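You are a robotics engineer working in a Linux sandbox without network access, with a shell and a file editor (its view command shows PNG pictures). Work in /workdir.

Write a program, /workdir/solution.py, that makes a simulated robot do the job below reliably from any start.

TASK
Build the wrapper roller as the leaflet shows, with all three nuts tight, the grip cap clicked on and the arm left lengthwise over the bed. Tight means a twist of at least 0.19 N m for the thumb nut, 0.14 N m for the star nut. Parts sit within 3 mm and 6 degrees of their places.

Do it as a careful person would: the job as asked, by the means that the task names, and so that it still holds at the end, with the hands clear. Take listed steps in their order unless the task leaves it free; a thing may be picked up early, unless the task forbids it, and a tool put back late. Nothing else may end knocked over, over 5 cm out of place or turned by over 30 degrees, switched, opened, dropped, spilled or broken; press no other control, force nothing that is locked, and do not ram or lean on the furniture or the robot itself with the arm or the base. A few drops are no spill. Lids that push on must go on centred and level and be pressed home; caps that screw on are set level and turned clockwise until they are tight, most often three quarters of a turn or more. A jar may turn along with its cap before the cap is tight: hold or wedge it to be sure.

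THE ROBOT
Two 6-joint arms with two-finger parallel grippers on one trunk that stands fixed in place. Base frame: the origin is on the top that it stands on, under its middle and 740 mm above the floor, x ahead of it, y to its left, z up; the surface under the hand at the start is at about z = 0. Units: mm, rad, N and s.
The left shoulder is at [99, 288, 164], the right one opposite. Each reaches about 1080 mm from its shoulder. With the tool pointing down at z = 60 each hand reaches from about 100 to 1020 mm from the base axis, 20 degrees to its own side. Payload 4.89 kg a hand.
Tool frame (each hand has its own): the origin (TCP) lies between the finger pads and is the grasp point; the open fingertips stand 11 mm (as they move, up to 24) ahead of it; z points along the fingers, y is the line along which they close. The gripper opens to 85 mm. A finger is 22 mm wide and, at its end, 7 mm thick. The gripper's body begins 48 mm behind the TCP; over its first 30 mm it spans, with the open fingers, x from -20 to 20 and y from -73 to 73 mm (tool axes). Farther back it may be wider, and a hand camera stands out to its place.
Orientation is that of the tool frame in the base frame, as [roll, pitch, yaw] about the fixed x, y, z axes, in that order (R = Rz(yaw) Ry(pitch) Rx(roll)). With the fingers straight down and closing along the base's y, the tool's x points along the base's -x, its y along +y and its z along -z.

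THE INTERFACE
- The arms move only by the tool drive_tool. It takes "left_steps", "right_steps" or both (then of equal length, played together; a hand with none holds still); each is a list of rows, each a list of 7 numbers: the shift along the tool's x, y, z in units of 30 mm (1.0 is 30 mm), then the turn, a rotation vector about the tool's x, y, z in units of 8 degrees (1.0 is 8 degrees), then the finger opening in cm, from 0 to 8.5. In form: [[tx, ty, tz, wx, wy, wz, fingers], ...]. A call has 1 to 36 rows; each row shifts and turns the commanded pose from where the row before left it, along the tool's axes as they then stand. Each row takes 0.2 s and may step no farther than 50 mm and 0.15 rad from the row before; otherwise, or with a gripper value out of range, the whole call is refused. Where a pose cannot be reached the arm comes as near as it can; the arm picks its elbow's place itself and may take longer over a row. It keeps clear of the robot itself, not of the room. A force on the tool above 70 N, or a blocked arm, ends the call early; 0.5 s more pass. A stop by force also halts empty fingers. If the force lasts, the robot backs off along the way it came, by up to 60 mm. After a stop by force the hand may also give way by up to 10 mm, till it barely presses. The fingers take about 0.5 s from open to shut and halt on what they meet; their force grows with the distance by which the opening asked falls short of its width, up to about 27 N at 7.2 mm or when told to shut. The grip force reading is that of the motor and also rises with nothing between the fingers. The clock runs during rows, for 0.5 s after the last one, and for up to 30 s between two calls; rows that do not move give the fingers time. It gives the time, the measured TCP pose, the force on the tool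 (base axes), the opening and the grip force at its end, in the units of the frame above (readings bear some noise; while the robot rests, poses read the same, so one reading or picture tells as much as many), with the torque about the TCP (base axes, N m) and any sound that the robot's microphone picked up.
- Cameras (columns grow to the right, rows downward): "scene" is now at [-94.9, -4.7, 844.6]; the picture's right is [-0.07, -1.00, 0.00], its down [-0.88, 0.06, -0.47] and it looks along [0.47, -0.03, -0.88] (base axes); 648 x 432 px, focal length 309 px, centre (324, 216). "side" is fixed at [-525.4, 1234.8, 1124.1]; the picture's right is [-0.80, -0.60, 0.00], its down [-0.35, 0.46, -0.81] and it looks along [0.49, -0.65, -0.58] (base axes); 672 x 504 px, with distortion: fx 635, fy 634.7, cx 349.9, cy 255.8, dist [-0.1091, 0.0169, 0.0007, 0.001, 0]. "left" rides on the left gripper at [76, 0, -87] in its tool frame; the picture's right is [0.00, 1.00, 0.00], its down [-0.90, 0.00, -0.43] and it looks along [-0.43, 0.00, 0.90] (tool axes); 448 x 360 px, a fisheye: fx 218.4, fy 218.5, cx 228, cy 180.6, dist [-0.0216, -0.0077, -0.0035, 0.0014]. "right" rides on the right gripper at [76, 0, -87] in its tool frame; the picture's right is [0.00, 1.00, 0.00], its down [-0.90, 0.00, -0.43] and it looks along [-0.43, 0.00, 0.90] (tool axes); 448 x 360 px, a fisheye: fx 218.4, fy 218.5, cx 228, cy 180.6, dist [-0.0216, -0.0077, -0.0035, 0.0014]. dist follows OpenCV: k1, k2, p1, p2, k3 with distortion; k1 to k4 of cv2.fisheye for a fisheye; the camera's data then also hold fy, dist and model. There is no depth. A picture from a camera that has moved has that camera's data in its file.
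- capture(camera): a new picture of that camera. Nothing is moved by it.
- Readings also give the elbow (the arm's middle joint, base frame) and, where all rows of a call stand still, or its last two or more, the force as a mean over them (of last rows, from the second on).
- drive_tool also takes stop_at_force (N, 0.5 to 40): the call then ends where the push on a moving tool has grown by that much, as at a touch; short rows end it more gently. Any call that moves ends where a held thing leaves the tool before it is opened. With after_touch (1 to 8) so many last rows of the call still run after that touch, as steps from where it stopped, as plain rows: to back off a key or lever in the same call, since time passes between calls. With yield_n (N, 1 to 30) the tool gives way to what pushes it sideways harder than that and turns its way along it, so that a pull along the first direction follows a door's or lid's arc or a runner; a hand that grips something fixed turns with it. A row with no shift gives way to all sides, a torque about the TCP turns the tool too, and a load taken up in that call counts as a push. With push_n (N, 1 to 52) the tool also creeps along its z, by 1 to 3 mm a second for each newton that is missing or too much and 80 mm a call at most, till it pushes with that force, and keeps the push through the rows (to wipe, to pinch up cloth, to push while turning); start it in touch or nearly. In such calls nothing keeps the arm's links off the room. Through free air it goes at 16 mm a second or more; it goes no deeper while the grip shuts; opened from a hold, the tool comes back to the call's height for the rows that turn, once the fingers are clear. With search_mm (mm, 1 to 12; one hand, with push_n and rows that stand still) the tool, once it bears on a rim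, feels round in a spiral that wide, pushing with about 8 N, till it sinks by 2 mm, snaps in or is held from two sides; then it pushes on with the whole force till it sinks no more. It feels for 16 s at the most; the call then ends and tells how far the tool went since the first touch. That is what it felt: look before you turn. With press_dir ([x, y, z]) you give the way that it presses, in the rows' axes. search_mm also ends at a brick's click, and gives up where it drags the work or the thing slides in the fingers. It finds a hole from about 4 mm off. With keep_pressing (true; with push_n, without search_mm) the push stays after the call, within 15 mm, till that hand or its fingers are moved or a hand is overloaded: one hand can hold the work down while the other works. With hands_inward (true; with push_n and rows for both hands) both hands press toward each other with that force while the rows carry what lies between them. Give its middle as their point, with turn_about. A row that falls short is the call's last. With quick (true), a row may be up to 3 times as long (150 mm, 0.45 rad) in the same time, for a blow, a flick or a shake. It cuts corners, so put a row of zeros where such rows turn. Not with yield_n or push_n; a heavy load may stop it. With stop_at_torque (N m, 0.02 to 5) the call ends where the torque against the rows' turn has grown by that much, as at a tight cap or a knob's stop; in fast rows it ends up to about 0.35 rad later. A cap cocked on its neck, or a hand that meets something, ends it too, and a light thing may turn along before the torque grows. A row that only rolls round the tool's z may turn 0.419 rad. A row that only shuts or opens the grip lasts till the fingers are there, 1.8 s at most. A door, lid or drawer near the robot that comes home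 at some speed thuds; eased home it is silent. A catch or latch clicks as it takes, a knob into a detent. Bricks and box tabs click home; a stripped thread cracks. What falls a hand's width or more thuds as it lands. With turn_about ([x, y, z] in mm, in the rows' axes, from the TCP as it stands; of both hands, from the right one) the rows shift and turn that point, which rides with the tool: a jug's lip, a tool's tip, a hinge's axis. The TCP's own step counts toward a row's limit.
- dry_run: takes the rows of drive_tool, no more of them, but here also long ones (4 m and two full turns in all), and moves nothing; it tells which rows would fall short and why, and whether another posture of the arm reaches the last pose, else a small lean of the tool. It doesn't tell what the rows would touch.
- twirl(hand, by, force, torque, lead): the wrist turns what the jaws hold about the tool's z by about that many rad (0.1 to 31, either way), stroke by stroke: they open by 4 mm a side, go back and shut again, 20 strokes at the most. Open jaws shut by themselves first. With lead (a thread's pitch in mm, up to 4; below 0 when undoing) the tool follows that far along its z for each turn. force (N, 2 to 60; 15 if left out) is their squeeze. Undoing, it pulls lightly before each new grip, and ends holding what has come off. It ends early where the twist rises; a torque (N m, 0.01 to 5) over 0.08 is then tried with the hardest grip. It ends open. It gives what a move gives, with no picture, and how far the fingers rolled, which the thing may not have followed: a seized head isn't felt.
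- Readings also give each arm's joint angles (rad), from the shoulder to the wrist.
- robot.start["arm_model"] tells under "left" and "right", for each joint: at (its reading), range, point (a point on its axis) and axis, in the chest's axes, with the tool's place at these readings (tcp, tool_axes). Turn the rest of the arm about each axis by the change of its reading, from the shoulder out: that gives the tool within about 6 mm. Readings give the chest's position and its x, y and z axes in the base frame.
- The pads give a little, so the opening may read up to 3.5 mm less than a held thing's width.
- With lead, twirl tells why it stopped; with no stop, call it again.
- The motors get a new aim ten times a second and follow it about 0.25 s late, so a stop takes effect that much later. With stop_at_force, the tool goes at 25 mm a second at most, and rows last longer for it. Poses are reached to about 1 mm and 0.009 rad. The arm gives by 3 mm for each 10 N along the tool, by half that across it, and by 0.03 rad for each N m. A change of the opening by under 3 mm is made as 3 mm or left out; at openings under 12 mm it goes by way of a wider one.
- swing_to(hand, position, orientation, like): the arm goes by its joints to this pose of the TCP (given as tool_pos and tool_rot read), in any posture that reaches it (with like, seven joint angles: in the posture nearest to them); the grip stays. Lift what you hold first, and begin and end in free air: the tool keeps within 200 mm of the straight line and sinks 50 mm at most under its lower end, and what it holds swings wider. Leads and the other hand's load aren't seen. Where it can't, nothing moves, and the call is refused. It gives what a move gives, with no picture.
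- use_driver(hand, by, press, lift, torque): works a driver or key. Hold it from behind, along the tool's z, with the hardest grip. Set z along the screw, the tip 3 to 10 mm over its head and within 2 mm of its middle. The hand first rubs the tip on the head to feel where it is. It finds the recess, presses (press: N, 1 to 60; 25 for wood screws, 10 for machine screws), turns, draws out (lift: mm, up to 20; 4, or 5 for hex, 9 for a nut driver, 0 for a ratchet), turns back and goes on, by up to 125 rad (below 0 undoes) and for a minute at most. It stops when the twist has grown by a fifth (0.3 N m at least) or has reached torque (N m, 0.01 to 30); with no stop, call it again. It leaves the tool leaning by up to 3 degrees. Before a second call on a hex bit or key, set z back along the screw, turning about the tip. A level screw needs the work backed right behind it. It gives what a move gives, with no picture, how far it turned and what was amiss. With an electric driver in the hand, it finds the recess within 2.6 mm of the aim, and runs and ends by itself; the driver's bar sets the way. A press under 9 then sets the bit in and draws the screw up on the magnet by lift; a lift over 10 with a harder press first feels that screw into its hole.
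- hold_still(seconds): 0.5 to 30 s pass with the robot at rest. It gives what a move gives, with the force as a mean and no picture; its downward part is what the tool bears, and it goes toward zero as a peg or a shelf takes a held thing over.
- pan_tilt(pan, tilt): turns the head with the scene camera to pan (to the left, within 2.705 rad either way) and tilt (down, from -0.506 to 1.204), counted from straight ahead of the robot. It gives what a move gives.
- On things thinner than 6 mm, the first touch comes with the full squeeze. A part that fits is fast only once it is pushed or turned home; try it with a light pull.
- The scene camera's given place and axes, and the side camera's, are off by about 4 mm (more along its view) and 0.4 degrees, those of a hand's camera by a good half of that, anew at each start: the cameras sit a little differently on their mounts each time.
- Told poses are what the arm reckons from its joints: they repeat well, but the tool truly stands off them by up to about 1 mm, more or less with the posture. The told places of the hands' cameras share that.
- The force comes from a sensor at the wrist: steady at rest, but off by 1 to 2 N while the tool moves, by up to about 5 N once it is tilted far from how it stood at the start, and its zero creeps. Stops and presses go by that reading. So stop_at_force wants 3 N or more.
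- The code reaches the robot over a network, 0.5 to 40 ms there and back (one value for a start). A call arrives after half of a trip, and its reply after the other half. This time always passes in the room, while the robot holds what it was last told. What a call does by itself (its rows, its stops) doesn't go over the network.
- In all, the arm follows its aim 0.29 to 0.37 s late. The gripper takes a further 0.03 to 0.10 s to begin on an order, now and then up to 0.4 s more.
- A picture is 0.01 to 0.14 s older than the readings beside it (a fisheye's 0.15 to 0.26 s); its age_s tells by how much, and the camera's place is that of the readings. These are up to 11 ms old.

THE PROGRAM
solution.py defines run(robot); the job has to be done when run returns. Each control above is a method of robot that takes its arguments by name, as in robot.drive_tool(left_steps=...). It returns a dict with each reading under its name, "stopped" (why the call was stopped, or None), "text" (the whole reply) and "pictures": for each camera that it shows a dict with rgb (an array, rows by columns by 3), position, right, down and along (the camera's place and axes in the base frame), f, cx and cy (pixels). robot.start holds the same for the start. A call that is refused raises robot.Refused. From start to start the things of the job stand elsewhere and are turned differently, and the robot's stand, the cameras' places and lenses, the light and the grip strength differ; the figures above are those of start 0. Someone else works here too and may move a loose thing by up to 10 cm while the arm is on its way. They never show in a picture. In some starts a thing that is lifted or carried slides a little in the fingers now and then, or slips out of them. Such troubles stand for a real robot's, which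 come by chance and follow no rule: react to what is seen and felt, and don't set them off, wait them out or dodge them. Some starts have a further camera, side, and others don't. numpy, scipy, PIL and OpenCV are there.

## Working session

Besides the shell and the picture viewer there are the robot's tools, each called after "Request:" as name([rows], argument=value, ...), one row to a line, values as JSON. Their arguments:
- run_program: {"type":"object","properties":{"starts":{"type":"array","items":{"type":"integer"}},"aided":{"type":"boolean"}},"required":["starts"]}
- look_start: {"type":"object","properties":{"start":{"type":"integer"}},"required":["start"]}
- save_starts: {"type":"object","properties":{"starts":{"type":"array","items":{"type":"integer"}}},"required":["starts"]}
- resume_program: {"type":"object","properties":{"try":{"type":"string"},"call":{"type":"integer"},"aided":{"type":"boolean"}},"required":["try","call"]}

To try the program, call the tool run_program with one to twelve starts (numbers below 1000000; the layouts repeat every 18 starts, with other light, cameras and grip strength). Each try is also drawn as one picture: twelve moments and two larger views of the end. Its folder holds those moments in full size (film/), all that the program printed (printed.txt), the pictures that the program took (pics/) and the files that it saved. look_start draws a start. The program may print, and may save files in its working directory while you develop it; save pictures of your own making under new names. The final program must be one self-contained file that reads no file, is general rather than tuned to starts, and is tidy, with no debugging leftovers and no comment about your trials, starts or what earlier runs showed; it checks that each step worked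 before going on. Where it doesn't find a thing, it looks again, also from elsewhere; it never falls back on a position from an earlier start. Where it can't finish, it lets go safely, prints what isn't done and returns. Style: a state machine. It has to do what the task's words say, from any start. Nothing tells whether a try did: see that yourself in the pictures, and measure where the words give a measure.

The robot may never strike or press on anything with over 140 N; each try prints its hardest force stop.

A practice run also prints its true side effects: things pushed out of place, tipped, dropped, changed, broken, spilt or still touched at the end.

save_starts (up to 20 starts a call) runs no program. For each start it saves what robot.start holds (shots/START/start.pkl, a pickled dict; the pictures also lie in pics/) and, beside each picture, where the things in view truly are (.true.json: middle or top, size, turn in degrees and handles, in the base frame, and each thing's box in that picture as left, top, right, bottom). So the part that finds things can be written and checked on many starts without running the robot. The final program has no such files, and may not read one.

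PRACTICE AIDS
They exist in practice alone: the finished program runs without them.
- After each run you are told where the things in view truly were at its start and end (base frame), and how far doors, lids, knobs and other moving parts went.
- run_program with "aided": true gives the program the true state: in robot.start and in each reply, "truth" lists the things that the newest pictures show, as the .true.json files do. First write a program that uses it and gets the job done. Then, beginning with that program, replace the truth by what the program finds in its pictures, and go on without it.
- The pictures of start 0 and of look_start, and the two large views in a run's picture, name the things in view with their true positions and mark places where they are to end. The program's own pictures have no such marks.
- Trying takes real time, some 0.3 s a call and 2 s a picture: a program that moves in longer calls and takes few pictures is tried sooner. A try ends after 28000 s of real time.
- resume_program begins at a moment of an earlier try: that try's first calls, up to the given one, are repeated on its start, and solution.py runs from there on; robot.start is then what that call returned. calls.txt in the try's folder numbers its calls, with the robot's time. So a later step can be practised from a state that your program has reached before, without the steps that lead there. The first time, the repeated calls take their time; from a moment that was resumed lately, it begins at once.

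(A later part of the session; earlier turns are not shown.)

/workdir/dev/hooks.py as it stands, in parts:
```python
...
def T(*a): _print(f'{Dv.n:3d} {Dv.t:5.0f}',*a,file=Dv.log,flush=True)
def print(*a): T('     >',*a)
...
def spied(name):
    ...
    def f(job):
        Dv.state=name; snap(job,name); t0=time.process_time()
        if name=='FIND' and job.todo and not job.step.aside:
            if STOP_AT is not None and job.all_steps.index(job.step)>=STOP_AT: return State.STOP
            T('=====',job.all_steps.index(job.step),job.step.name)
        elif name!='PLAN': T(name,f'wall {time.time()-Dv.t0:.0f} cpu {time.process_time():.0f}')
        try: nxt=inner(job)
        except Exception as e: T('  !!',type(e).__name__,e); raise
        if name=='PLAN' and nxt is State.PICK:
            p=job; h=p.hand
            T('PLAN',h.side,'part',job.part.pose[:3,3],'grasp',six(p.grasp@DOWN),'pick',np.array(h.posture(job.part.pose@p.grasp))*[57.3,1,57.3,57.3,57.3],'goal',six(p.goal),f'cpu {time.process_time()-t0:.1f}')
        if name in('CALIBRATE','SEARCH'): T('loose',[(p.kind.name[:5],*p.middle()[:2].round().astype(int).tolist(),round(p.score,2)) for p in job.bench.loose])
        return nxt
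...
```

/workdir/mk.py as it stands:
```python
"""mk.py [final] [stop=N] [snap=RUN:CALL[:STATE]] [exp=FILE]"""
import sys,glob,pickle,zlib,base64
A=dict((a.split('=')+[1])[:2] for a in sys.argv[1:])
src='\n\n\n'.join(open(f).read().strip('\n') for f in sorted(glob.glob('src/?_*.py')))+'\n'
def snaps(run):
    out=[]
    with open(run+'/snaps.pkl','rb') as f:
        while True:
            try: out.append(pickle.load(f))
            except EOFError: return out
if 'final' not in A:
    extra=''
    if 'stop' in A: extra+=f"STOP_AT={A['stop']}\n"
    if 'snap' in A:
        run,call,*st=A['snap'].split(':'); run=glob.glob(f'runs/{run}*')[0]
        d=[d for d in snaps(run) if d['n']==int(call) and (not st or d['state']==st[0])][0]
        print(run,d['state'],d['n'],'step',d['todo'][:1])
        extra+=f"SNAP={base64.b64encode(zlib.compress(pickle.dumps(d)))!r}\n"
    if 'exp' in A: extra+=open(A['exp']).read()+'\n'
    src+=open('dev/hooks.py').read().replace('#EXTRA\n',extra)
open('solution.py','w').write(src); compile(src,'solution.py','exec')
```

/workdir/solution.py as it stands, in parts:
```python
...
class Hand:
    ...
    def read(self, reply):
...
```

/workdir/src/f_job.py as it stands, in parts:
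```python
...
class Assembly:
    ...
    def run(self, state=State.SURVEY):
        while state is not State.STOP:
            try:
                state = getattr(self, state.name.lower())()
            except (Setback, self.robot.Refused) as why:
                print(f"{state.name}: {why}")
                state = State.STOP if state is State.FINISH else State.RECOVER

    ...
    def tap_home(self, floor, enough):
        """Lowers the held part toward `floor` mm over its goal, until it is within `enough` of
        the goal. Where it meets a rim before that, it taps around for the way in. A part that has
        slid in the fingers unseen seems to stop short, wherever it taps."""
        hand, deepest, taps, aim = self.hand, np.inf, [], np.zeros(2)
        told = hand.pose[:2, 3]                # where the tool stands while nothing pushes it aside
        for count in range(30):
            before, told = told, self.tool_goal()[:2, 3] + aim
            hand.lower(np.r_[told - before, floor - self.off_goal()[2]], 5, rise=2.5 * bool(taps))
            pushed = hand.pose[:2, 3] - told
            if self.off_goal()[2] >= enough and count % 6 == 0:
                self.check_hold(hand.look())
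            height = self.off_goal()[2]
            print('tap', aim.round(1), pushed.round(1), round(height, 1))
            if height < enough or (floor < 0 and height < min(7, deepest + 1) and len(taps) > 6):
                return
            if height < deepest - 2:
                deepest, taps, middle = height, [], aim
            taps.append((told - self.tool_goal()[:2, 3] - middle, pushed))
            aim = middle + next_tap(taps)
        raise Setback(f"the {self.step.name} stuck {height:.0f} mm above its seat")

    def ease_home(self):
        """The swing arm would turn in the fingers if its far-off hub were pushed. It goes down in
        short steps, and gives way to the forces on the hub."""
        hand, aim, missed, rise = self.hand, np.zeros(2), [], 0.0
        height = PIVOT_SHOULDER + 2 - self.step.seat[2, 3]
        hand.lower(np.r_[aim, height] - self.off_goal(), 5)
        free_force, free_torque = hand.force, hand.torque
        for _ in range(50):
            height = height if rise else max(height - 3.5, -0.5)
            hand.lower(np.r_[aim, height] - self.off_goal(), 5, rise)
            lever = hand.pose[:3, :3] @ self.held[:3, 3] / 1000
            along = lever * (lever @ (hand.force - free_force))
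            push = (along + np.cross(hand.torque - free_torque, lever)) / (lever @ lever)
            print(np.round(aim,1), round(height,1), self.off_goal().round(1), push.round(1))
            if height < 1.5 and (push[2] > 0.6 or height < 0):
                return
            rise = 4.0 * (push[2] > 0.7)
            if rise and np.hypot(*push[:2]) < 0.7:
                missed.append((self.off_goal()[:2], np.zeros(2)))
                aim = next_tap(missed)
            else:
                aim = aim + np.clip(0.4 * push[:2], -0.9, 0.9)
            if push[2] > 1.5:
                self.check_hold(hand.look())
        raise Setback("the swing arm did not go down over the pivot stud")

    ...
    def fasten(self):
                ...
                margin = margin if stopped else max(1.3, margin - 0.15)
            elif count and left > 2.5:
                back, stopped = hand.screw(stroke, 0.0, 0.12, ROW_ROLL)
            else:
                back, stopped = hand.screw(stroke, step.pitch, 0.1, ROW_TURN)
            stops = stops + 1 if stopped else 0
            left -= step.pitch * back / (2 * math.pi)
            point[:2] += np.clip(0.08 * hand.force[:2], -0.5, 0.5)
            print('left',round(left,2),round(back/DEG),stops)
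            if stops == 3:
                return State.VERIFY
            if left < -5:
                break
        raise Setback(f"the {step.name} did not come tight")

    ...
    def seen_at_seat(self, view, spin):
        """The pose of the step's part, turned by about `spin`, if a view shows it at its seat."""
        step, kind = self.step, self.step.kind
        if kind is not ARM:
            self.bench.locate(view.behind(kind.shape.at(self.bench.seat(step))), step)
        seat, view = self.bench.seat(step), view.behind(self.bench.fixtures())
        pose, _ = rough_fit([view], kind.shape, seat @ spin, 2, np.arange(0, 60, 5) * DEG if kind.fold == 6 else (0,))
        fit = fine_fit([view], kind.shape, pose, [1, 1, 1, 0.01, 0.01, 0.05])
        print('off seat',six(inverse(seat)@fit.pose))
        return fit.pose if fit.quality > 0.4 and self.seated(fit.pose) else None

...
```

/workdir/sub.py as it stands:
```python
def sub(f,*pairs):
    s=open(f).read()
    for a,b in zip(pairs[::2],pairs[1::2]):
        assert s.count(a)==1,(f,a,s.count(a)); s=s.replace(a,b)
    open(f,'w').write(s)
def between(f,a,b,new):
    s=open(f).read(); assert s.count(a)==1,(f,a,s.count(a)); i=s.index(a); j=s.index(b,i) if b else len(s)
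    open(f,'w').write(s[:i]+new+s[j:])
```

```bash
cd /workdir && cat src/c_vision.py; sleep 45; cat v/dp0.txt v/dp1.txt
```

```text
# ---------------------------------------------------------------------------------------------
# Pictures
# ---------------------------------------------------------------------------------------------

MOUNT = np.array([[0, -0.9026, -0.4305, 76], [1, 0, 0, 0], [0, -0.4305, 0.9026, -87], [0, 0, 0, 1]])
FULL_OPENING = 85.0
GLARE = 0.4                        # pixels by which a burnt-out patch grows over its true edge


def fingertip(opening):
    """How far the fingertips stand ahead of the TCP."""
    return float(np.interp(opening, [0, 14, 24, 32, 40, 50, 60, 70, 85],
                           [24.4, 24.3, 23.9, 23.4, 22.4, 20.9, 18.7, 16.1, 11.0]))


def gripper_outline(opening):
    """What the gripper may hide from its own camera, in the tool frame."""
    tip, gap = fingertip(opening), opening / 2
    solids = [Box((-38, 38), (-38, 38), (-140, -60)), Box((-20, 20), (-45, 45), (-70, -48))]
    for side in (-1, 1):
        solids += [Box((-12.5, 12.5), (side * (gap - 1), side * (gap + 10)), (tip - 40, tip + 1.5)),
                   Box((-21, 21), (side * (gap - 1), side * (gap + 33)), (-70, tip - 34))]
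    return Shape(*solids)


class View:
    """A picture of a hand's fisheye camera. `error` is how the camera sits off MOUNT."""

    def __init__(self, picture, tool, opening, error):
        self.picture, self.tool = picture, tool
        self.rgb = picture["rgb"].astype(np.float32)
        self.gripper = gripper_outline(opening).at(tool)
        self.hidden = Shape()
        self.focal = np.array([picture["f"], picture["fy"]])
        self.centre = np.array([picture["cx"], picture["cy"]])
        self.correct(error)

    def correct(self, error):
        self.pose = self.tool @ MOUNT @ error
        self.eye = self.pose[:3, 3]
        self.cache = {}

    def behind(self, shape):
        """The same view, in which a shape hides what lies behind it."""
        view = copy.copy(self)
        view.hidden = self.hidden + shape
        return view

    def project(self, points):
        local = (points - self.eye) @ self.pose[:3, :3]
        off = np.hypot(local[..., 0], local[..., 1]) + 1e-9
        angle = np.arctan2(off, local[..., 2])
        angle = angle * np.polyval(np.r_[self.picture["dist"][::-1], 1], angle * angle)
        return self.centre + self.focal * local[..., :2] * (angle / off)[..., None]

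    def slopes(self, points):
        """How pixels move as points move: n x 2 x 3."""
        here = self.project(points)
        return np.stack([(self.project(points + 0.1 * way) - here) / 0.1 for way in np.eye(3)], -1)

    def shows(self, points):
        pixels = self.project(points)
        inside = np.linalg.norm(pixels - self.centre, axis=1) < 212
        inside &= (pixels[:, 1] > 4) & (pixels[:, 1] < 330)
        return inside & ~(self.gripper + self.hidden).hides(points, self.eye)

    def sample(self, pixels, image=None, blend=cv2.INTER_LINEAR):
        pixels = pixels.astype(np.float32)
        return cv2.remap(self.rgb if image is None else image, pixels[..., 0], pixels[..., 1], blend)

    def edge_field(self):
        if "edges" not in self.cache:
            self.cache["edges"] = cv2.GaussianBlur(edge_field(self.rgb), (0, 0), 0.7)
        return self.cache["edges"]

    def busy(self, ignored):
        """Two layers: how thickly edges lie around each pixel, and whether the pixel counts at all."""
        edges = cv2.GaussianBlur(np.linalg.norm(self.edge_field(), axis=2), (0, 0), 2.5)
        counts = np.zeros(edges.shape, np.float32)
        cv2.circle(counts, self.centre.astype(int), 212, 1, -1)
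        for frame, solids in (self.gripper + ignored).groups:
            for solid in solids:
                corners = self.project(Shape(solid).at(frame).points(20))
                cv2.fillConvexPoly(counts, cv2.convexHull(corners.astype(np.int32)), 0)
        counts = cv2.erode(counts, np.ones((7, 7)))
        return np.dstack([np.clip((edges - 0.05) / 0.15, 0, 1) * counts, counts])

    def over_table(self, points):
        """The log of the colours at some points over the table's colour."""
        return np.log(self.sample(self.project(points)[None])[0] + 10) - table_plan(self)[3]

    def plan(self, grid):
        """The picture laid on a level grid, and at which of its points a low thing would show."""
        shown = self.shows(grid[::3, ::3].reshape(-1, 3) + (0, 0, 7)).reshape(grid[::3, ::3].shape[:2])
        shown = cv2.erode(shown.astype(np.uint8), np.ones((3, 3), np.uint8))
        shown = cv2.resize(shown, grid.shape[1::-1], interpolation=cv2.INTER_NEAREST)
        return self.sample(self.project(grid)), shown > 0


def edge_field(rgb):
    """Edge normals as doubled angles; the length tends to 1 on a clear edge."""
    smooth = cv2.GaussianBlur(rgb, (0, 0), 0.7)
    gx = cv2.Sobel(smooth, cv2.CV_32F, 1, 0, scale=1 / 8)
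    gy = cv2.Sobel(smooth, cv2.CV_32F, 0, 1, scale=1 / 8)
    xx, xy, yy = (gx * gx).sum(2), (gx * gy).sum(2), (gy * gy).sum(2)
    return np.dstack([xx - yy, 2 * xy]) / (xx + yy + 60)[..., None]


def level_grid(xs, ys, z):
    return np.stack(np.meshgrid(xs, ys, [z], indexing="ij"), -1)[:, :, 0].astype(float)


# ---------------------------------------------------------------------------------------------
# Laying a shape on pictures
# ---------------------------------------------------------------------------------------------

@dataclass
class Fit:
    pose: np.ndarray
    quality: float                 # the share of the outline that lies on an edge of the pictures
    seen: float = 0.0              # the share of the outline that the best picture shows
    length: float = 0.0            # how much outline the pictures show in all
    weakest: float = 0.0           # the quality of those edges that face the way in which it is worst


def outline(view, shape, pose, region=None, density=1.0):
    """The edges of a shape that a view shows: points, directions, edge numbers, share shown."""
    placed = shape.at(pose)
    middle = pose[:3, 3] if region is None else region[0]
    step = 1.8 * np.linalg.norm(view.eye - middle) / view.focal[0] / density
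    points, ways, numbers = placed.edges(view.eye, step)
    keep = np.ones(len(points), bool)
    if region is not None:
        keep = np.linalg.norm(points[:, :2] - middle[:2], axis=1) < region[1]
    keep[keep] = ~placed.hides(points[keep], view.eye)
    facing = max(1, keep.sum())
    keep[keep] = view.shows(points[keep])
    return points[keep], ways[keep], numbers[keep], keep.sum() / facing


def across(slopes, ways):
    """Normals of edges in the picture, and how far each edge is from being seen end on."""
    along = np.einsum("nij,nj->ni", slopes, ways)
    length = np.linalg.norm(along, axis=1) + 1e-9
    broad = np.clip(2.5 * length / np.linalg.norm(slopes, axis=(1, 2)), 0, 1)
    return np.c_[along[:, 1], -along[:, 0]] / length[:, None], broad


def nearest_edges(view, pixels, normals, numbers, reach):
    """For each point, how far along its normal the picture's edge lies, and its contrast."""
    offsets = np.arange(-reach - 1, reach + 1.01, 0.25)
    strips = view.sample(pixels[:, None] + offsets[:, None] * normals[:, None], blend=cv2.INTER_CUBIC)
    slope = 4 * gaussian_filter1d(strips, 2.0, axis=1, order=1)
    joined = (numbers[1:] == numbers[:-1])[:, None, None]
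    slope = (2 * slope + np.r_[np.where(joined, slope[1:], slope[:-1]), slope[-1:]]
             + np.r_[slope[:1], np.where(joined, slope[:-1], slope[1:])]) / 4
    size = np.linalg.norm(slope, axis=2)
    peaks = np.zeros(size.shape, bool)
    peaks[:, 4:-4] = (size[:, 4:-4] >= size[:, 3:-5]) & (size[:, 4:-4] > size[:, 5:-3])
    best = np.clip((size * peaks * np.exp(-0.5 * (offsets / reach) ** 2)).argmax(1), 1, len(offsets) - 2)
    rows = np.arange(len(best))
    before, top, after = (size[rows, best + k] for k in (-1, 0, 1))
    between = np.clip(0.5 * (before - after) / (before - 2 * top + after - 1e-6), -1, 1)
    burnt = [np.clip((strips[rows, np.clip(best + k, 0, len(offsets) - 1)] - 240) / 12, 0, 1).mean(1) for k in (-7, 7)]
    return offsets[best] + 0.25 * between + GLARE * (burnt[1] - burnt[0]), top * peaks[rows, best]


def rough_fit(views, shape, guess, span, yaws=(0.0,), region=None, about=None):
    """The best of a grid of level shifts within `span` and of turns about the vertical."""
    about = guess[:3, 3] if about is None else about
    pixel = min(np.linalg.norm(view.eye - (region or [about])[0]) / view.focal[0] for view in views)
    steps = np.linspace(-span, span, 2 * min(int(span / pixel) + 1, 16) + 1)
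    moves = np.stack(np.meshgrid(steps, steps), -1).reshape(-1, 2)
    best = (-np.inf, guess)
    for yaw in yaws:
        pose = shift(*about) @ turn(z=yaw) @ shift(*-about) @ guess
        total, count = np.zeros(len(moves)), 8.0
        for view in views:
            points, ways, _, _ = outline(view, shape, pose, region, density=0.6)
            if len(points) < 5:
                continue
            slopes = view.slopes(points)
            normals, broad = across(slopes, ways)
            doubled = np.c_[normals[:, 0] ** 2 - normals[:, 1] ** 2, 2 * normals[:, 0] * normals[:, 1]]
            pixels = view.project(points) + np.einsum("nij,mj->mni", slopes[:, :, :2], moves)
            total += np.einsum("mnk,nk->m", view.sample(pixels, view.edge_field()), doubled * broad[:, None])
            count += broad.sum()
        if total.max() / count > best[0]:
            best = (total.max() / count, shift(*moves[total.argmax()]) @ pose)
    return best[1], best[0]


def twist_columns(gradient, points, frame):
    """How residuals change as the points shift along and turn about the axes of a frame."""
    local = gradient @ frame[:3, :3]
    return np.c_[local, np.cross(apply(inverse(frame), points), local)]


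def twist(six):
    return shift(*six[:3]) @ turn(*six[3:])


def fine_fit(views, shape, guess, doubt, frame=None, region=None, mount=None, reaches=(3, 2, 1.5, 1.2)):
    """Refines a pose by least squares. `doubt` bounds the three shifts and three turns, along the
    axes of `frame`. With `mount`, the error of the views' camera, that is refined and given too."""
    frame = guess if frame is None else frame
    doubt = np.r_[doubt, [3, 3, 3, 0.01, 0.01, 0.01] if mount is not None else []]
    prior = 1 / np.maximum(doubt, 1e-6) ** 2
    moved, pose = np.zeros(len(doubt)), guess
    for reach in reaches:
        rows, misses, weights, contrasts, seen = [], [], [], [], 0.0
        for view in views:
            points, ways, numbers, share = outline(view, shape, pose, region)
            if len(points) < 5:
                continue
            seen = max(seen, share)
            slopes = view.slopes(points)
            normals, broad = across(slopes, ways)
            miss, contrast = nearest_edges(view, view.project(points), normals, numbers, reach)
            gradient = np.einsum("ni,nij->nj", normals, slopes)
            columns = [twist_columns(gradient, points, frame @ shift(*moved[:3]))]
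            if mount is not None:
                columns.append(-twist_columns(gradient, points, view.pose))
            rows.append(np.hstack(columns))
            misses.append(miss)
            contrasts.append(contrast)
            weights.append(broad)
        if not rows:
            return Fit(guess, 0.0) if mount is None else (Fit(guess, 0.0), mount)
        rows, misses, contrasts, broad = map(np.concatenate, (rows, misses, contrasts, weights))
        change = np.zeros(len(doubt))
        for _ in range(10):
            rest = misses - rows @ change
            weight = broad * np.clip((contrasts - 4) / 16, 0, 1) / (1 + (rest / (0.1 + 0.2 * reach)) ** 2)
            change = np.linalg.solve(rows.T @ (rows * weight[:, None]) + np.diag(prior),
                                     rows.T @ (weight * misses) - prior * moved)
        moved += change
        pose = frame @ twist(moved[:6]) @ inverse(frame) @ guess
        if mount is not None:
            for view in views:
                view.correct(mount @ twist(moved[6:]))
    on_edge = np.clip((contrasts - 3) / 6, 0, 1) * np.exp(-0.5 * (rest / 0.6) ** 2)
    facing = rows[:, :2] / (np.linalg.norm(rows[:, :2], axis=1, keepdims=True) + 1e-9)
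    shares = (facing @ [np.cos(np.arange(12) * 15 * DEG), np.sin(np.arange(12) * 15 * DEG)]) ** 2 * broad[:, None]
    fit = Fit(pose, float((on_edge * broad).sum() / (broad.sum() + 4)), float(seen), broad.sum(),
              (on_edge @ shares / (shares.sum(0) + 2)).min())
    return fit if mount is None else (fit, mount @ twist(moved[6:]))


# ---------------------------------------------------------------------------------------------
# Finding things
# ---------------------------------------------------------------------------------------------

PLAN_STEP = 1.5


def colour_masks(ratio):
    """Sorts pixels by their colour; `ratio` is the log of a pixel over the table's colour."""
    light = ratio.mean(-1)
    warm, gold = ratio[..., 0] - ratio[..., 1], ratio[..., 1] - ratio[..., 2]
    plain = np.hypot(warm, gold) < 0.16
    return {"red": (warm > 0.33) & (gold < 0.35 * warm),
            "brown": (warm > 0.15) & (gold > 0.08) & (gold > 0.3 * warm) & (gold < 1.7 * warm),
            "yellow": (gold > 0.1) & (warm > -0.1) & (gold > 1.3 * warm),
            "green": (warm < -0.2) & (gold > 0.05),
            "blue": (warm < -0.15) & (gold < -0.2),
            "dark": (light < -0.2) & plain,
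            "bright": (light > 0.17) & plain,
            "grey": np.hypot(warm, gold) < 0.22,
            "table": (light > -0.45) & (light < 0.3) & plain}


def table_plan(view):
    """The table as the view shows it: a grid of points, which of them show, and their colour
    over that of the bare table around them."""
    if "plan" not in view.cache:
        span = min(0.95 * view.eye[2] + 40, 400)
        ahead = view.eye[:2] + 0.5 * view.eye[2] * view.pose[:2, 2]
        steps = np.arange(-span, span, PLAN_STEP)
        grid = level_grid(ahead[0] + steps, ahead[1] + steps, 10.0)
        image, shown = view.plan(grid)
        logs = np.log(cv2.GaussianBlur(image, (0, 0), 0.7) + 10)
        table = table_colour(logs[shown][::7])
        ratio = logs - table
        bare = shown & (np.ptp(ratio, axis=2) < 0.08) & (abs(ratio.mean(2)) < 0.4)
        light = np.clip(np.where(bare, ratio.mean(2), 0) * 200 + 128, 0, 255).astype(np.uint8)
        around = cv2.resize(cv2.medianBlur(light[::3, ::3].copy(), 19), light.shape[::-1])
        view.cache["plan"] = grid, shown, ratio - ((around - 128.0) / 200)[..., None], table
    return view.cache["plan"]


def table_colour(logs):
    """The most common of the dull, rather dark colours."""
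    dull = logs[(np.ptp(logs, axis=1) < 0.3) & (logs.mean(1) < math.log(205))]
    if len(dull) < 20:
        return np.median(logs, 0)
    counts, bins = np.histogram(dull.mean(1), 40, (3, 5.6))
    light = bins[gaussian_filter1d(counts.astype(float), 1.5).argmax()]
    return np.median(dull[abs(dull.mean(1) - light) < 0.25], 0)


def blobs(view, colour):
    """Patches of a colour on the table: middle, heading, length and width of each."""
    if colour not in view.cache:
        grid, shown, ratio, _ = table_plan(view)
        masks, found = colour_masks(ratio), []
        darks = [masks["dark"] & (ratio.mean(-1) < level) for level in (-0.2, -0.33, -0.46)]
        greys = [*darks[:2], masks["bright"], masks["dark"] | masks["bright"]]
        for mask in {"dark": darks, "grey": greys}.get(colour, [masks[colour]]):
            mask = cv2.morphologyEx((mask & shown).astype(np.uint8), cv2.MORPH_CLOSE, np.ones((3, 3), np.uint8))
            for contour in cv2.findContours(mask, cv2.RETR_EXTERNAL, cv2.CHAIN_APPROX_SIMPLE)[0]:
                if cv2.contourArea(contour) * PLAN_STEP ** 2 < 90:
                    continue
                corners = grid[contour[:, 0, 1], contour[:, 0, 0], :2].astype(np.float32)
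                middle, (length, width), angle = cv2.minAreaRect(corners)
                if width > length:
                    length, width, angle = width, length, angle + 90
                if all(np.hypot(*(middle - other[0][:2])) + abs(length - other[2]) > 4 for other in found):
                    found.append((np.r_[middle, 10.0], angle * DEG, length, width))
        view.cache[colour] = found
    return view.cache[colour]


def guesses(view, kind, rest):
    """Poses, with turns to try, at which patches in a view could be a part that lies in `rest`."""
    hull = apply(rest, kind.hull)
    size, middle = np.ptp(hull, axis=0), apply(rest, kind.middle())
    longest, shortest = max(size[:2]), min(size[:2])
    level = min(middle[2], 40.0)
    for point, heading, length, width in blobs(view, kind.colour):
        slant = np.hypot(*(point - view.eye)[:2]) / view.eye[2]
        smear = size[2] * slant * 1.3 + 14
        if not (0.6 * longest < length < 1.25 * longest + smear and 0.3 * shortest < width < 1.25 * shortest + smear):
            continue
        point = view.eye + (point - view.eye) * (view.eye[2] - level) / (view.eye[2] - point[2])
        if kind.fold == 0 and abs(rest[2, 2]) > 0.9:
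            headings, yaws = [0.0], [0.0]
        elif longest > 50:
            heading -= 90 * DEG * (size[1] > size[0])
            headings = [heading] if kind.fold == 2 else [heading, heading + math.pi]
            yaws = np.arange(-3, 4) * 4 / longest
        else:
            fold = kind.fold if abs(rest[2, 2]) > 0.9 else 1
            headings, yaws = [0.0], np.arange(0, 360 / fold, 10) * DEG
        for yaw in headings:
            yield place(*point[:2], yaw=yaw) @ shift(-middle[0], -middle[1]) @ rest, yaws, 7 + longest / 10


def colour_match(view, kind, pose):
    """From 0.4 to 1, by how much of a part at this pose has its colour. Glare, and the grey sheen
    of a dark part, count half."""
    low, high = kind.hull.min(0), kind.hull.max(0)
    inner = low + (high - low) * np.random.default_rng(0).random((600, 3))
    inner = apply(pose, inner[kind.shape.distance(inner) < -1.2])
    inner = inner[view.shows(inner)]
    if not len(inner):
        return 0.4
    masks = colour_masks(view.over_table(inner))
    shiny = (view.sample(view.project(inner)[None])[0].min(1) > 220) | masks["grey"] & (kind.colour == "dark")
    return 0.4 + 0.6 * float(np.maximum(masks[kind.colour], 0.5 * shiny).mean())


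def bare_share(view, kind, pose):
    """How much of the ground right around a part at this pose looks like the bare table."""
    hull = apply(pose, kind.hull)
    out = (hull - hull.mean(0)) * [1, 1, 0]
    around = hull * [1, 1, 0] + 14 * out / (np.linalg.norm(out, axis=1, keepdims=True) + 1e-6)
    around = around[view.shows(around) & ~kind.shape.at(pose).hides(around, view.eye)]
    return float(colour_masks(view.over_table(around))["table"].mean()) if len(around) else 0.0


@dataclass(eq=False)
class Part:
    kind: Kind
    pose: np.ndarray
    score: float = 1.0             # how sure it is that this is such a part

    def middle(self):
        return apply(self.pose, self.kind.middle())

    def shape(self):
        return self.kind.shape.at(self.pose)

    def near(self, other):
        """Whether the two take up the same room."""
        return min(self.shape().distance(other.middle()[None])[0], other.shape().distance(self.middle()[None])[0],
                   np.linalg.norm(self.middle() - other.middle()) - 12) < 8


def refit(view, part, span, yaws=(0.0,)):
    """Fits a part that rests on its support within `span` of where it is thought to be."""
    pose, score = rough_fit([view], part.kind.shape, part.pose, span, yaws, about=part.middle())
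    if score < 0.2:
        return Fit(pose, 0.0)
    return fine_fit([view], part.kind.shape, pose, [3, 3, 0.02, 0, 0, 0.1], shift(*apply(pose, part.kind.middle())))


def sightings(view, kind, rests, wanted):
    """What one view shows that could be parts of a kind; there may be several for one thing."""
    found = []
    for rest in rests:
        for guess, yaws, span in guesses(view, kind, rest):
            fit = refit(view, Part(kind, guess), span, yaws) if wanted(Part(kind, guess)) else None
            if fit and fit.weakest > 0.22:
                alone = 0.65 + 0.35 * min(1.0, 1.5 * bare_share(view, kind, fit.pose))
                score = fit.weakest * colour_match(view, kind, fit.pose) * min(1.0, fit.seen / 0.7) * alone
                found.append(Part(kind, fit.pose, score))
    return [part for part in found if part.score > 0.22]


def distinct(parts):
    """The best of each group of parts that take up the same room, the best first."""
    kept = []
    for part in sorted(parts, key=lambda part: -part.score):
        if not any(part.near(other) for other in kept):
            kept.append(part)
    return kept


def find_parts(views, kind, rests, wanted):
    """What could be parts of a kind, the best first. It counts for a part if two views show it."""
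    seen = [part for view in views for part in distinct(sightings(view, kind, rests, wanted))]
    found = []
    for part in distinct(seen):
        scores = sorted(other.score for other in seen if np.linalg.norm(other.middle() - part.middle()) < 10)
        second = scores[-2] if len(scores) > 1 else 0.3
        found.append(Part(kind, part.pose, 0.7 * part.score + 0.3 * second))
    return sorted(found, key=lambda part: -part.score)


def pinpoint(views, parts):
    """Refines sightings of one part in all views at once, free to tilt. Returns the one that
    fits best, a long outline counting for more than a short one, or None."""
    best = (0.0, None)
    for part in parts:
        kind = part.kind
        flat, _ = rough_fit(views, kind.shape, part.pose, 4, about=part.middle())
        fit = fine_fit(views, kind.shape, flat, [3, 3, 2, 0.1, 0.1, 0.1], shift(*apply(flat, kind.middle())))
        score = fit.weakest * max(colour_match(view, kind, fit.pose) for view in views)
        heights = apply(flat, kind.hull)[:, 2]
        rests_flat = heights.min() < BED_TOP + 2.5 and abs(apply(fit.pose, kind.hull)[:, 2] - heights).max() < 3.5
        if score > 0.38 and score * fit.length ** 0.25 > best[0]:
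            best = (score * fit.length ** 0.25, Part(kind, flat if rests_flat else fit.pose))
    return best[1]


def find_plate(views):
    """The middle and heading of the bed's plate: the rectangle that all views agree on."""
    step = 2.5
    grid = level_grid(np.arange(0, 800, step), np.arange(-700, 700, step), BED_TOP)
    total, count = np.zeros(grid.shape[:2] + (2,), np.float32), np.full(grid.shape[:2], 0.7, np.float32)
    for view in views:
        image, shown = view.plan(grid)
        shown &= np.linalg.norm(grid[..., :2] - view.eye[:2], axis=2) < 1.1 * view.eye[2]
        total += edge_field(image) * shown[..., None]
        count += shown
    edges = cv2.GaussianBlur(total / count[..., None], (0, 0), 1.0)
    rim = Box((-BED_LENGTH / 2, BED_LENGTH / 2), (-BED_WIDTH / 2, BED_WIDTH / 2), (0, 0))
    points, ways, _ = Shape(rim).edges(np.zeros(3), step)
    points, ways = points[ways[:, 2] == 0], ways[ways[:, 2] == 0]
    weights = np.where(ways[:, 0] == 0, 2.0, 1.0)
    half, best = int(BED_LENGTH / step * 0.56), (-np.inf, None)
    for yaw in np.arange(0, 180, 1.5) * DEG:
        cells = tuple((np.round(apply(turn(z=yaw), points)[:, :2] / step).astype(int) + half).T)
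        doubled = 2 * (np.arctan2(ways[:, 1], ways[:, 0]) + yaw)
        score = 0
        for layer, value in enumerate((np.cos(doubled), -np.sin(doubled))):
            kernel = np.zeros((2 * half + 1,) * 2, np.float32)
            np.add.at(kernel, cells, value * weights / weights.sum())
            score = score + cv2.filter2D(edges[..., layer], -1, kernel, borderType=cv2.BORDER_CONSTANT)
        if score.max() > best[0]:
            best = (score.max(), place(*grid[np.unravel_index(score.argmax(), score.shape)][:2], yaw=yaw))
    return best[1], best[0]


def find_bed(views, before):
    """The bed's pose. Unless it is known from before, the end that has the pivot stud is told by trying both."""
    plate, score = find_plate(views)
    ends = []
    for yaw in (0, math.pi):
        pose = plate @ turn(z=yaw) @ shift(PIVOT_INSET - BED_LENGTH / 2)
        pose = fine_fit(views, PLATE, pose, [4, 4, 0.1, 0, 0, 0.03], reaches=(4, 3, 2)).pose
        near = sorted(views, key=lambda view: apart(view.pose, pose))[:6]
        stud = np.mean(sorted(rough_fit([view], PIVOT, pose, 5)[1] for view in near)[-3:])
        ends.append((stud if before is None else pose[:3, 0] @ before[:3, 0], pose))
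    (other, _), (stud, pose) = sorted(ends, key=lambda end: end[0])
    if score < 0.35 or stud < other + 0.1:
        raise Setback("the bed was not found")
    return pose


def find_leaflet(views, bed):
    """Where the leaflet stands: the pose at which its sheet is busy with print, and its surroundings are not."""
    upright = LEAFLET.groups[0][0]
    sheet = apply(upright, [(0, y, z) for y in np.linspace(-203, 203, 11) for z in (6, 40, 80, 130)])
    around = apply(upright, [(0, y, z) for y in (-230, 230) for z in (10, 40, 70, 100)])
    around = np.vstack([around, [(-20, y, 0) for y in np.linspace(-190, 190, 9)]])
    signs = np.r_[np.full(len(sheet), 1 / len(sheet)), np.full(len(around), -0.5 / len(around))]
    places = level_grid(np.arange(300, 800, 10), np.arange(-500, 500, 10), 0).reshape(-1, 1, 3)
    layers = [view.busy(PLATE.at(bed)) for view in views]
    best = (0.4, None)
    for yaw in np.arange(-12, 13, 4) * DEG:
        points = places + apply(turn(z=yaw), np.vstack([sheet, around]))
        busy, counts = sum(view.sample(view.project(points), layer) for view, layer in zip(views, layers)).T
        scores = signs @ (busy / (counts + 0.3))
        if scores.max() > best[0]:
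            best = (scores.max(), place(*places[scores.argmax(), 0], yaw=yaw))
    if best[1] is None:
        raise Setback("the leaflet was not found")
    near = sorted(views, key=lambda view: apart(view.pose, best[1]))[:6]
    return rough_fit(near, LEAFLET, shift(15) @ best[1], 32, np.arange(-7, 8) * DEG)[0]


def find_mount(views, arm, fork):
    """How a camera sits off its told place, and the swing arm's pose, from views of a fork from all round."""
    for view in views:
        view.correct(np.eye(4))
    seen = [refit(view, arm, 12, np.arange(-3, 4) * DEG).pose for view in views]
    rows = np.vstack([np.c_[np.eye(2), -view.pose[:2, :3]] for view in views] + [np.eye(5)[2:] / 4])
    places = np.r_[np.concatenate([apply(pose, (fork, 0, 0))[:2] for pose in seen]), 0, 0, 0]
    solved = np.linalg.lstsq(rows, places, rcond=None)[0]
    mount = shift(*solved[2:])
    pose = place(*solved[:2], arm.pose[2, 3], yaw_of(sum(seen))) @ shift(-fork)
    for view in views:
        view.correct(mount)
    fit, mount = fine_fit(views, ARM.shape, pose, [3, 3, 1, 0.01, 0.01, 0.03], mount=mount,
                          region=(apply(pose, (fork, 0, 0)), 120.0), reaches=(4, 3, 2, 1.5, 1.2, 1.2))
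    each = [fine_fit([view], ARM.shape, fit.pose, [1, 1, 0.02, 0, 0, 0.01]).quality for view in views]
    if fit.quality < 0.45 or min(each) < 0.35:
        raise Setback("the swing arm did not show well enough to calibrate a camera")
    return mount, fit.pose
0 o6 o6 l l l l* l32 l32 r15 rg8 l l15 r r l25 l r* 8
1 i6 i6 l r l r l32 r32 r rg8 l35 r* l r15>[360,-602] r r25 l r* 9
2 o6 o6 r* r l15 r l32 l32 l* rg18 l l r r l25 l r* 9
3 i6 i6 l15 l l r l32 l32 r rg8 l r* r r l25 l r* 8
4 o6 o4 l l l r l32 l32 l* rg8 l l l r l25 l r* 9
9 i6 i6 l15 l l l* l32 l32 r15 rg8 l r* r r r25 l l 8
10 o6 o6 l l r* r l32 l32 l* rg8 r* l r r l25 l l 8
11 i6 i6 r15 r50>[150,-284] l* r r r32 r32 r rg18 r r r r15>[360,-599] r r25 r r* 10
12 i6 i5 r15 l l15 r l32 l32 l* rg8 l l r r l25 r* l 10
13 i6 i6 l l l r l32 l32 r15 rg8 l l r r l25 l r 10
```

```bash
cd /workdir && cat > /tmp/e.py <<'EOF'
exec(open('sub.py').read())
import re
s=open('src/f_job.py').read()
for key in ("print('tap'","print(np.round(aim","print('left'","print('off seat'"):
    s,n=re.subn(r'^(\s*'+re.escape(key)+r'.*)$',r'\1 #DEV',s,flags=re.M); assert n==1,key
s=s.replace('''            except (Setback, self.robot.Refused) as why:
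''','''            except Exception as why:
''')
open('src/f_job.py','w').write(s)
m=open('mk.py').read()
m=m.replace("if 'final' not in A:","if 'final' in A: src=''.join(l for l in src.splitlines(True) if not l.rstrip().endswith('#DEV'))\nif 'final' not in A:")
open('mk.py','w').write(m)
h=open('dev/hooks.py').read()
h=h.replace("except Exception as e: T('  !!',type(e).__name__,e); raise","except Exception as e:\n            T('  !!',type(e).__name__,e)\n            if not isinstance(e,Setback): traceback.print_exc(limit=-4,file=sys.stdout)\n            raise")
open('dev/hooks.py','w').write(h)
EOF
python3 /tmp/e.py; python3 mk.py final; python3 -m pyflakes solution.py 2>&1 | head; grep -n "print" solution.py; python3 mk.py; cat v/dp0.txt v/dp1.txt; cat summ.py
```

```text
python3.13: No module named pyflakes
845:    """Where the leaflet stands: the pose at which its sheet is busy with print, and its surroundings are not."""
1566:                print(f"{state.name}: {why}")
2058:        print("Not done: " + ", ".join(left) if left else "The wrapper roller is built.")
0 o6 o6 l l l l* l32 l32 r15 rg8 l l15 r r l25 l r* 8
1 i6 i6 l r l r l32 r32 r rg8 l35 r* l r15>[360,-602] r r25 l r* 9
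2 o6 o6 r* r l15 r l32 l32 l* rg18 l l r r l25 l r* 9
3 i6 i6 l15 l l r l32 l32 r rg8 l r* r r l25 l r* 8
4 o6 o4 l l l r l32 l32 l* rg8 l l l r l25 l r* 9
5 i6 i6 l l l15 r l32 r32* l* rg8 l l r r l25 l l 8
6 i6 o6 l15 l l r l32 l32 r rg8 l l r r l25 l r* 8
7 i6 i5 l l l r l32 l32 l* rg8 l l r r l25 l r* 8
8 i6 i5 l l l r l32 l32 r rg8 l l r r r25* l l 8
9 i6 i6 l15 l l l* l32 l32 r15 rg8 l r* r r r25 l l 8
10 o6 o6 l l r* r l32 l32 l* rg8 r* l r r l25 l l 8
11 i6 i6 r15 r50>[150,-284] l* r r r32 r32 r rg18 r r r r15>[360,-599] r r25 r r* 10
12 i6 i5 r15 l l15 r l32 l32 l* rg8 l l r r l25 r* l 10
13 i6 i6 l l l r l32 l32 r15 rg8 l l r r l25 l r 10
14 i6 i3o6 l l* l15 r25>[390,-548] r l32 l32 r15 rg18 r* l l* r25>[375,-548] r l25 l l15>[405,352] l 15
15 i6 i6 r r50>[150,-765] r r r r32 r32 r rg24 r r r r r25 r r* 9
16 i6 i6 l l l r15>[375,-554] r l32 l32 l* rg8 l r* r r r25 l r 9
import sys,glob,re
for run in sorted(d for a in sys.argv[1:] for d in glob.glob(f'runs/{a}*')):
    try: L=open(run+'/trace.txt').read().split('\n')
    except Exception: print(run,'no trace'); continue
    print('##',run[5:],open(run+'/printed.txt').read().strip()[-400:])
    step='';taps={};low=[]
    for l in L:
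        if '=====' in l: step=l.split('=====')[1].split()[0]
        if '!!' in l or 'heard' in l or 'left the tool' in l or 'LIMIT' in l or 'Not done' in l or 'SLID' in l or 'pinpoint' in l: print('   s'+step,re.sub(r'\s+',' ',re.sub(r' F \[.*?\] M \[.*?\]','',l))[:150])
        if 'TOUCH' in l: taps[step]=taps.get(step,0)+1
        m=re.search(r'fit (\d+) (\w+) q=([\d.]+)',l)
        if m and float(m[3])<0.45: low.append(f's{step}:{m[2][:6]}#{m[1]}={m[3]}')
    print('   taps',{k:v for k,v in taps.items() if v>3},'low',' '.join(low)[:400])
```

Request:
run_program(starts=[43,44,50,52])

```text
start 43: the program ran to its end; ended at 1312 s after 684 calls; force stops 0; side effects: none; picture: runs/037_start43/film.png
truly, at the start (base frame, mm): roller bed middle [415.0, -60.0, 30.0], turned -90.0 degrees; swing arm middle [221.0, -71.0, 61.0], turned -75.0 degrees; brass collar middle [341.0, 302.0, 4.0], turned -173.0 degrees; brass collar middle [345.0, 418.0, 4.0], turned -34.0 degrees; brass collar middle [445.0, 360.0, 4.0], turned -105.0 degrees; bearing block middle [184.0, 129.0, 13.0], turned 46.0 degrees; bearing cover middle [548.0, 253.0, 5.0], turned -37.0 degrees; bearing block middle [491.0, 371.0, 13.0], turned 171.0 degrees; bearing cover middle [474.0, 170.0, 5.0], turned 65.0 degrees; dough wiper middle [210.0, -419.0, 13.0], turned -96.0 degrees; steel drum middle [495.0, -392.0, 27.0], turned 7.0 degrees; wooden grip middle [417.0, 250.0, 38.0], turned -171.0 degrees; thumb nut middle [358.0, -288.0, 8.0], turned 113.0 degrees; thumb nut middle [281.0, -311.0, 8.0], turned 149.0 degrees; star nut middle [364.0, -531.0, 9.0], turned -112.0 degrees; grip cap middle [250.0, 187.0, 8.0], turned 92.0 degrees
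truly, at the end (base frame, mm): roller bed middle [415.0, -60.0, 30.0], turned -90.0 degrees; swing arm middle [418.0, -51.0, 68.0], turned -90.0 degrees; brass collar middle [415.0, 95.0, 44.0], turned 171.0 degrees; brass collar middle [416.0, 95.0, 14.0], turned -125.0 degrees; brass collar middle [416.0, -196.0, 36.0], turned -173.0 degrees; bearing block middle [416.0, 43.0, 34.0], turned 90.0 degrees; bearing cover middle [415.0, -143.0, 53.0], turned -90.0 degrees; bearing block middle [416.0, -143.0, 34.0], turned 90.0 degrees; bearing cover middle [415.0, 43.0, 53.0], turned -90.0 degrees; dough wiper middle [446.0, -50.0, 45.0], turned 90.0 degrees; steel drum middle [417.0, -49.0, 30.0], turned 0.0 degrees; wooden grip middle [415.0, -195.0, 78.0], turned 161.0 degrees; thumb nut middle [438.0, -143.0, 66.0], turned 165.0 degrees; thumb nut middle [437.0, 43.0, 65.0], turned -104.0 degrees; star nut middle [415.0, 95.0, 57.0], turned 13.0 degrees; grip cap middle [416.0, -195.0, 124.0], turned 46.0 degrees
calls 684 time 1311.6 todo 0

start 44: the program ran to its end; ended at 1191 s after 565 calls; force stops 0; side effects: none; picture: runs/037_start44/film.png
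truly, at the start (base frame, mm): roller bed middle [410.0, -49.0, 30.0], turned -89.0 degrees; swing arm middle [213.0, -58.0, 61.0], turned -82.0 degrees; brass collar middle [434.0, 419.0, 4.0], turned 139.0 degrees; brass collar middle [462.0, 234.0, 4.0], turned 104.0 degrees; brass collar middle [186.0, 233.0, 4.0], turned 85.0 degrees; bearing block middle [502.0, 292.0, 13.0], turned -22.0 degrees; bearing cover middle [293.0, 175.0, 5.0], turned 99.0 degrees; bearing block middle [236.0, 225.0, 13.0], turned -113.0 degrees; bearing cover middle [290.0, 268.0, 5.0], turned 147.0 degrees; dough wiper middle [306.0, -294.0, 13.0], turned 169.0 degrees; steel drum middle [493.0, -409.0, 27.0], turned 9.0 degrees; wooden grip middle [566.0, 227.0, 38.0], turned -6.0 degrees; thumb nut middle [328.0, -357.0, 8.0], turned -26.0 degrees; thumb nut middle [413.0, -332.0, 8.0], turned -65.0 degrees; star nut middle [365.0, -481.0, 9.0], turned -119.0 degrees; grip cap middle [466.0, 340.0, 8.0], turned -21.0 degrees
truly, at the end (base frame, mm): roller bed middle [410.0, -50.0, 30.0], turned -89.0 degrees; swing arm middle [413.0, -41.0, 68.0], turned -89.0 degrees; brass collar middle [408.0, 105.0, 44.0], turned 66.0 degrees; brass collar middle [412.0, -184.0, 36.0], turned 51.0 degrees; brass collar middle [409.0, 105.0, 14.0], turned 111.0 degrees; bearing block middle [410.0, 53.0, 34.0], turned -89.0 degrees; bearing cover middle [411.0, -133.0, 53.0], turned 90.0 degrees; bearing block middle [412.0, -133.0, 34.0], turned -89.0 degrees; bearing cover middle [409.0, 52.0, 53.0], turned 91.0 degrees; dough wiper middle [441.0, -40.0, 45.0], turned -89.0 degrees; steel drum middle [411.0, -40.0, 30.0], turned 1.0 degrees; wooden grip middle [411.0, -185.0,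 78.0], turned -19.0 degrees; thumb nut middle [433.0, -133.0, 66.0], turned 56.0 degrees; thumb nut middle [431.0, 53.0, 65.0], turned 32.0 degrees; star nut middle [409.0, 105.0, 57.0], turned 3.0 degrees; grip cap middle [412.0, -185.0, 124.0], turned -79.0 degrees
calls 565 time 1191.4 todo 0

start 50: the program ran to its end; ended at 554 s after 381 calls; force stops 0; side effects: none; picture: runs/037_start50/film.png
truly, at the start (base frame, mm): roller bed middle [302.0, -53.0, 30.0], turned -92.0 degrees; swing arm middle [133.0, -94.0, 61.0], turned -83.0 degrees; brass collar middle [141.0, 105.0, 4.0], turned -96.0 degrees; brass collar middle [98.0, 213.0, 4.0], turned -130.0 degrees; brass collar middle [331.0, 420.0, 4.0], turned -94.0 degrees; bearing block middle [35.0, 125.0, 13.0], turned -119.0 degrees; bearing cover middle [247.0, 374.0, 5.0], turned 103.0 degrees; bearing block middle [293.0, 187.0, 13.0], turned -143.0 degrees; bearing cover middle [358.0, 277.0, 5.0], turned -54.0 degrees; dough wiper middle [283.0, -462.0, 13.0], turned -32.0 degrees; steel drum middle [429.0, -410.0, 27.0], turned 19.0 degrees; wooden grip middle [474.0, 334.0, 38.0], turned 61.0 degrees; thumb nut middle [230.0, -363.0, 8.0], turned -100.0 degrees; thumb nut middle [172.0, -324.0, 8.0], turned -135.0 degrees; star nut middle [150.0, -508.0, 9.0], turned 90.0 degrees; grip cap middle [22.0, 262.0, 8.0], turned -123.0 degrees
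truly, at the end (base frame, mm): roller bed middle [302.0, -53.0, 30.0], turned -92.0 degrees; swing arm middle [253.0, -62.0, 64.0], turned -83.0 degrees; brass collar middle [307.0, 101.0, 14.0], turned -38.0 degrees; brass collar middle [98.0, 213.0, 4.0], turned -130.0 degrees; brass collar middle [331.0, 420.0, 4.0], turned -94.0 degrees; bearing block middle [35.0, 125.0, 13.0], turned -119.0 degrees; bearing cover middle [247.0, 374.0, 5.0], turned 103.0 degrees; bearing block middle [293.0, 187.0, 13.0], turned -143.0 degrees; bearing cover middle [358.0, 277.0, 5.0], turned -54.0 degrees; dough wiper middle [283.0, -462.0, 13.0], turned -32.0 degrees; steel drum middle [429.0, -410.0, 27.0], turned 19.0 degrees; wooden grip middle [474.0, 334.0, 38.0], turned 61.0 degrees; thumb nut middle [230.0, -363.0, 8.0], turned -100.0 degrees; thumb nut middle [172.0, -324.0, 8.0], turned -135.0 degrees; star nut middle [150.0, -508.0, 9.0], turned 90.0 degrees; grip cap middle [22.0, 262.0, 8.0], turned -123.0 degrees
calls 381 time 553.9 todo 14

start 52: the program ran to its end; ended at 1453 s after 785 calls; force stops 0; side effects: none; picture: runs/037_start52/film.png
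truly, at the start (base frame, mm): roller bed middle [401.0, -59.0, 30.0], turned -91.0 degrees; swing arm middle [220.0, -74.0, 61.0], turned -96.0 degrees; brass collar middle [522.0, 221.0, 4.0], turned -5.0 degrees; brass collar middle [46.0, 96.0, 4.0], turned 157.0 degrees; brass collar middle [305.0, 199.0, 4.0], turned -166.0 degrees; bearing block middle [138.0, 81.0, 13.0], turned 74.0 degrees; bearing cover middle [473.0, 410.0, 5.0], turned -67.0 degrees; bearing block middle [422.0, 225.0, 13.0], turned 103.0 degrees; bearing cover middle [237.0, 268.0, 5.0], turned -132.0 degrees; dough wiper middle [206.0, -312.0, 13.0], turned -34.0 degrees; steel drum middle [509.0, -412.0, 27.0], turned -11.0 degrees; wooden grip middle [344.0, 272.0, 38.0], turned 151.0 degrees; thumb nut middle [326.0, -302.0, 8.0], turned -138.0 degrees; thumb nut middle [431.0, -388.0, 8.0], turned -91.0 degrees; star nut middle [268.0, -422.0, 9.0], turned -120.0 degrees; grip cap middle [296.0, 388.0, 8.0], turned 172.0 degrees
truly, at the end (base frame, mm): roller bed middle [401.0, -59.0, 30.0], turned -91.0 degrees; swing arm middle [404.0, -50.0, 68.0], turned -91.0 degrees; brass collar middle [400.0, -195.0, 36.0], turned -126.0 degrees; brass collar middle [403.0, 95.0, 44.0], turned -145.0 degrees; brass collar middle [403.0, 95.0, 14.0], turned 125.0 degrees; bearing block middle [403.0, 44.0, 34.0], turned 89.0 degrees; bearing cover middle [401.0, -142.0, 53.0], turned -91.0 degrees; bearing block middle [401.0, -142.0, 34.0], turned 89.0 degrees; bearing cover middle [403.0, 43.0, 53.0], turned -91.0 degrees; dough wiper middle [432.0, -50.0, 45.0], turned 89.0 degrees; steel drum middle [402.0, -49.0, 30.0], turned -1.0 degrees; wooden grip middle [399.0, -195.0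, 78.0], turned 117.0 degrees; thumb nut middle [422.0, -143.0, 66.0], turned -74.0 degrees; thumb nut middle [424.0, 43.0, 65.0], turned 18.0 degrees; star nut middle [402.0, 96.0, 57.0], turned -1.0 degrees; grip cap middle [400.0, -194.0, 124.0], turned 98.0 degrees
calls 785 time 1453.1 todo 0
```

```bash
cd /workdir && python3 summ.py 037 && for r in runs/037*; do grep wall $r/trace.txt | tail -1; done
```

```text
## 037_start43 calls 684 time 1311.6 todo 0
   s9 377 653 SLID [ 0.02 -0.01 -2.38]
   s10 397 686 r drive 36 [266.9, -252.2, 93.9] w 0.0 row 15: the held thing left the tool [cmd=meas] 
   s10 397 686 !! Setback something has slipped out of the right hand
   s10 409 703 pinpoint 3 12 ('thumb nut', array([ 261.91, -263.95, 7.5 ]), array([-0., -0., 1.]))
   s12 550 1064 SLID [-1.66 -0.49 -0. ]
   s12 551 1066 l drive 7 [456.8, 364.2, 58.3] w 0.0 row 5: the held thing left the tool [cmd=meas] 
   s12 551 1066 !! Setback something has slipped out of the left hand
   s12 563 1082 pinpoint 3 5 ('collar', array([445.42, 360. , 4. ]), array([-0., 0., 1.]))
   s13 600 1156 SLID [-0.06 -0.04 -3.62]
   s14 622 1199 r drive 29 [303.8, 90.1, 91.7] w 0.0 row 8: the held thing left the tool [cmd=meas] 
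   s14 622 1199 !! Setback something has slipped out of the right hand
   s14 637 1229 pinpoint 3 9 ('cap', array([281.78, 140.29, 5.8 ]), array([0., 0., 1.]))
   s14 658 1271 r drive 20 {'force': 25} [422.1, -194.7, 155.1] w 0.0 row 13: TOUCH {'heard': 'snap'}
   taps {'0': 7, '3': 11, '6': 15} low s3:check_#23=0.32 s3:check_#25=0.35 s3:check_#26=0.34 s4:check_#30=0.34 s4:check_#31=0.37 s7:check_#51=0.43 s13:check_#97=0.40
## 037_start44 calls 565 time 1191.4 todo 0
   s1 118 202 SLID [-0.7 0.17 -0.99]
   s11 399 823 SLID [ 0.24 1.2 -0. ]
   s12 470 1008 SLID [-2.27 0.06 0. ]
   s14 523 1116 l drive 20 {'force': 25} [417.2, -184.6, 155.0] w 0.0 row 15: TOUCH {'heard': 'snap'}
   taps {} low s5:check_#35=0.39 s7:check_#46=0.36 s10:check_#64=0.36 s11:check_#70=0.42
## 037_start50 calls 381 time 553.9 todo 14
   s1 132 208 SLID [ 0.8 -0.11 -1.13]
   s1 135 212 l drive 12 [315.1, -71.3, 115.8] w 0.0 row 9: the held thing left the tool [cmd=meas] 
   s1 135 212 !! Setback something has slipped out of the left hand
   s1 149 239 pinpoint 3 16 None
   s1 171 274 !! Setback no swing arm is in sight
   s1 193 304 !! Setback no swing arm is in sight
   s1 233 350 !! Setback no swing arm is in sight
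   s1 255 381 !! Setback no swing arm is in sight
   s1 295 439 !! Setback no swing arm is in sight
   s1 317 471 !! Setback no swing arm is in sight
   s1 339 501 !! Setback no swing arm is in sight
   s1 379 548 !! Setback no swing arm is in sight
   s1 379 548 > Not done: swing arm, upper pivot collar, star nut, inner bearing block, outer bearing block, wiper, drum, inner cover, outer cover, inner th
   taps {} low 
## 037_start52 calls 785 time 1453.1 todo 0
   s2 141 216 l drive 7 [45.2, 96.8, 57.9] w 4.8 row 7: the held thing left the tool [cmd=meas] 
   s2 141 216 !! Setback something has slipped out of the left hand
   s2 153 233 pinpoint 3 5 ('collar', array([42.6 , 96.68, 4. ]), array([-0., 0., 1.]))
   s6 349 608 !! Setback the wiper stuck 14 mm above its seat
   s6 374 638 l drive 7 [211.7, -315.9, 66.7] w 0.0 row 7: the held thing left the tool [cmd=meas] 
   s6 374 638 !! Setback something has slipped out of the left hand
   s6 399 666 pinpoint 3 3 ('wiper', array([ 201.1 , -318.71, 7. ]), array([0., 1., 0.]))
   s14 743 1378 l drive 20 {'force': 25} [411.3, -194.1, 155.4] w 0.0 row 14: TOUCH {'heard': 'snap'}
   taps {'4': 7, '6': 34} low s4:check_#32=0.44 s5:check_#39=0.41 s7:check_#67=0.42
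682  1304 FINISH wall 3021 cpu 67
563  1184 FINISH wall 2744 cpu 51
379   548 FINISH wall 733 cpu 46
783  1446 FINISH wall 3329 cpu 66
```

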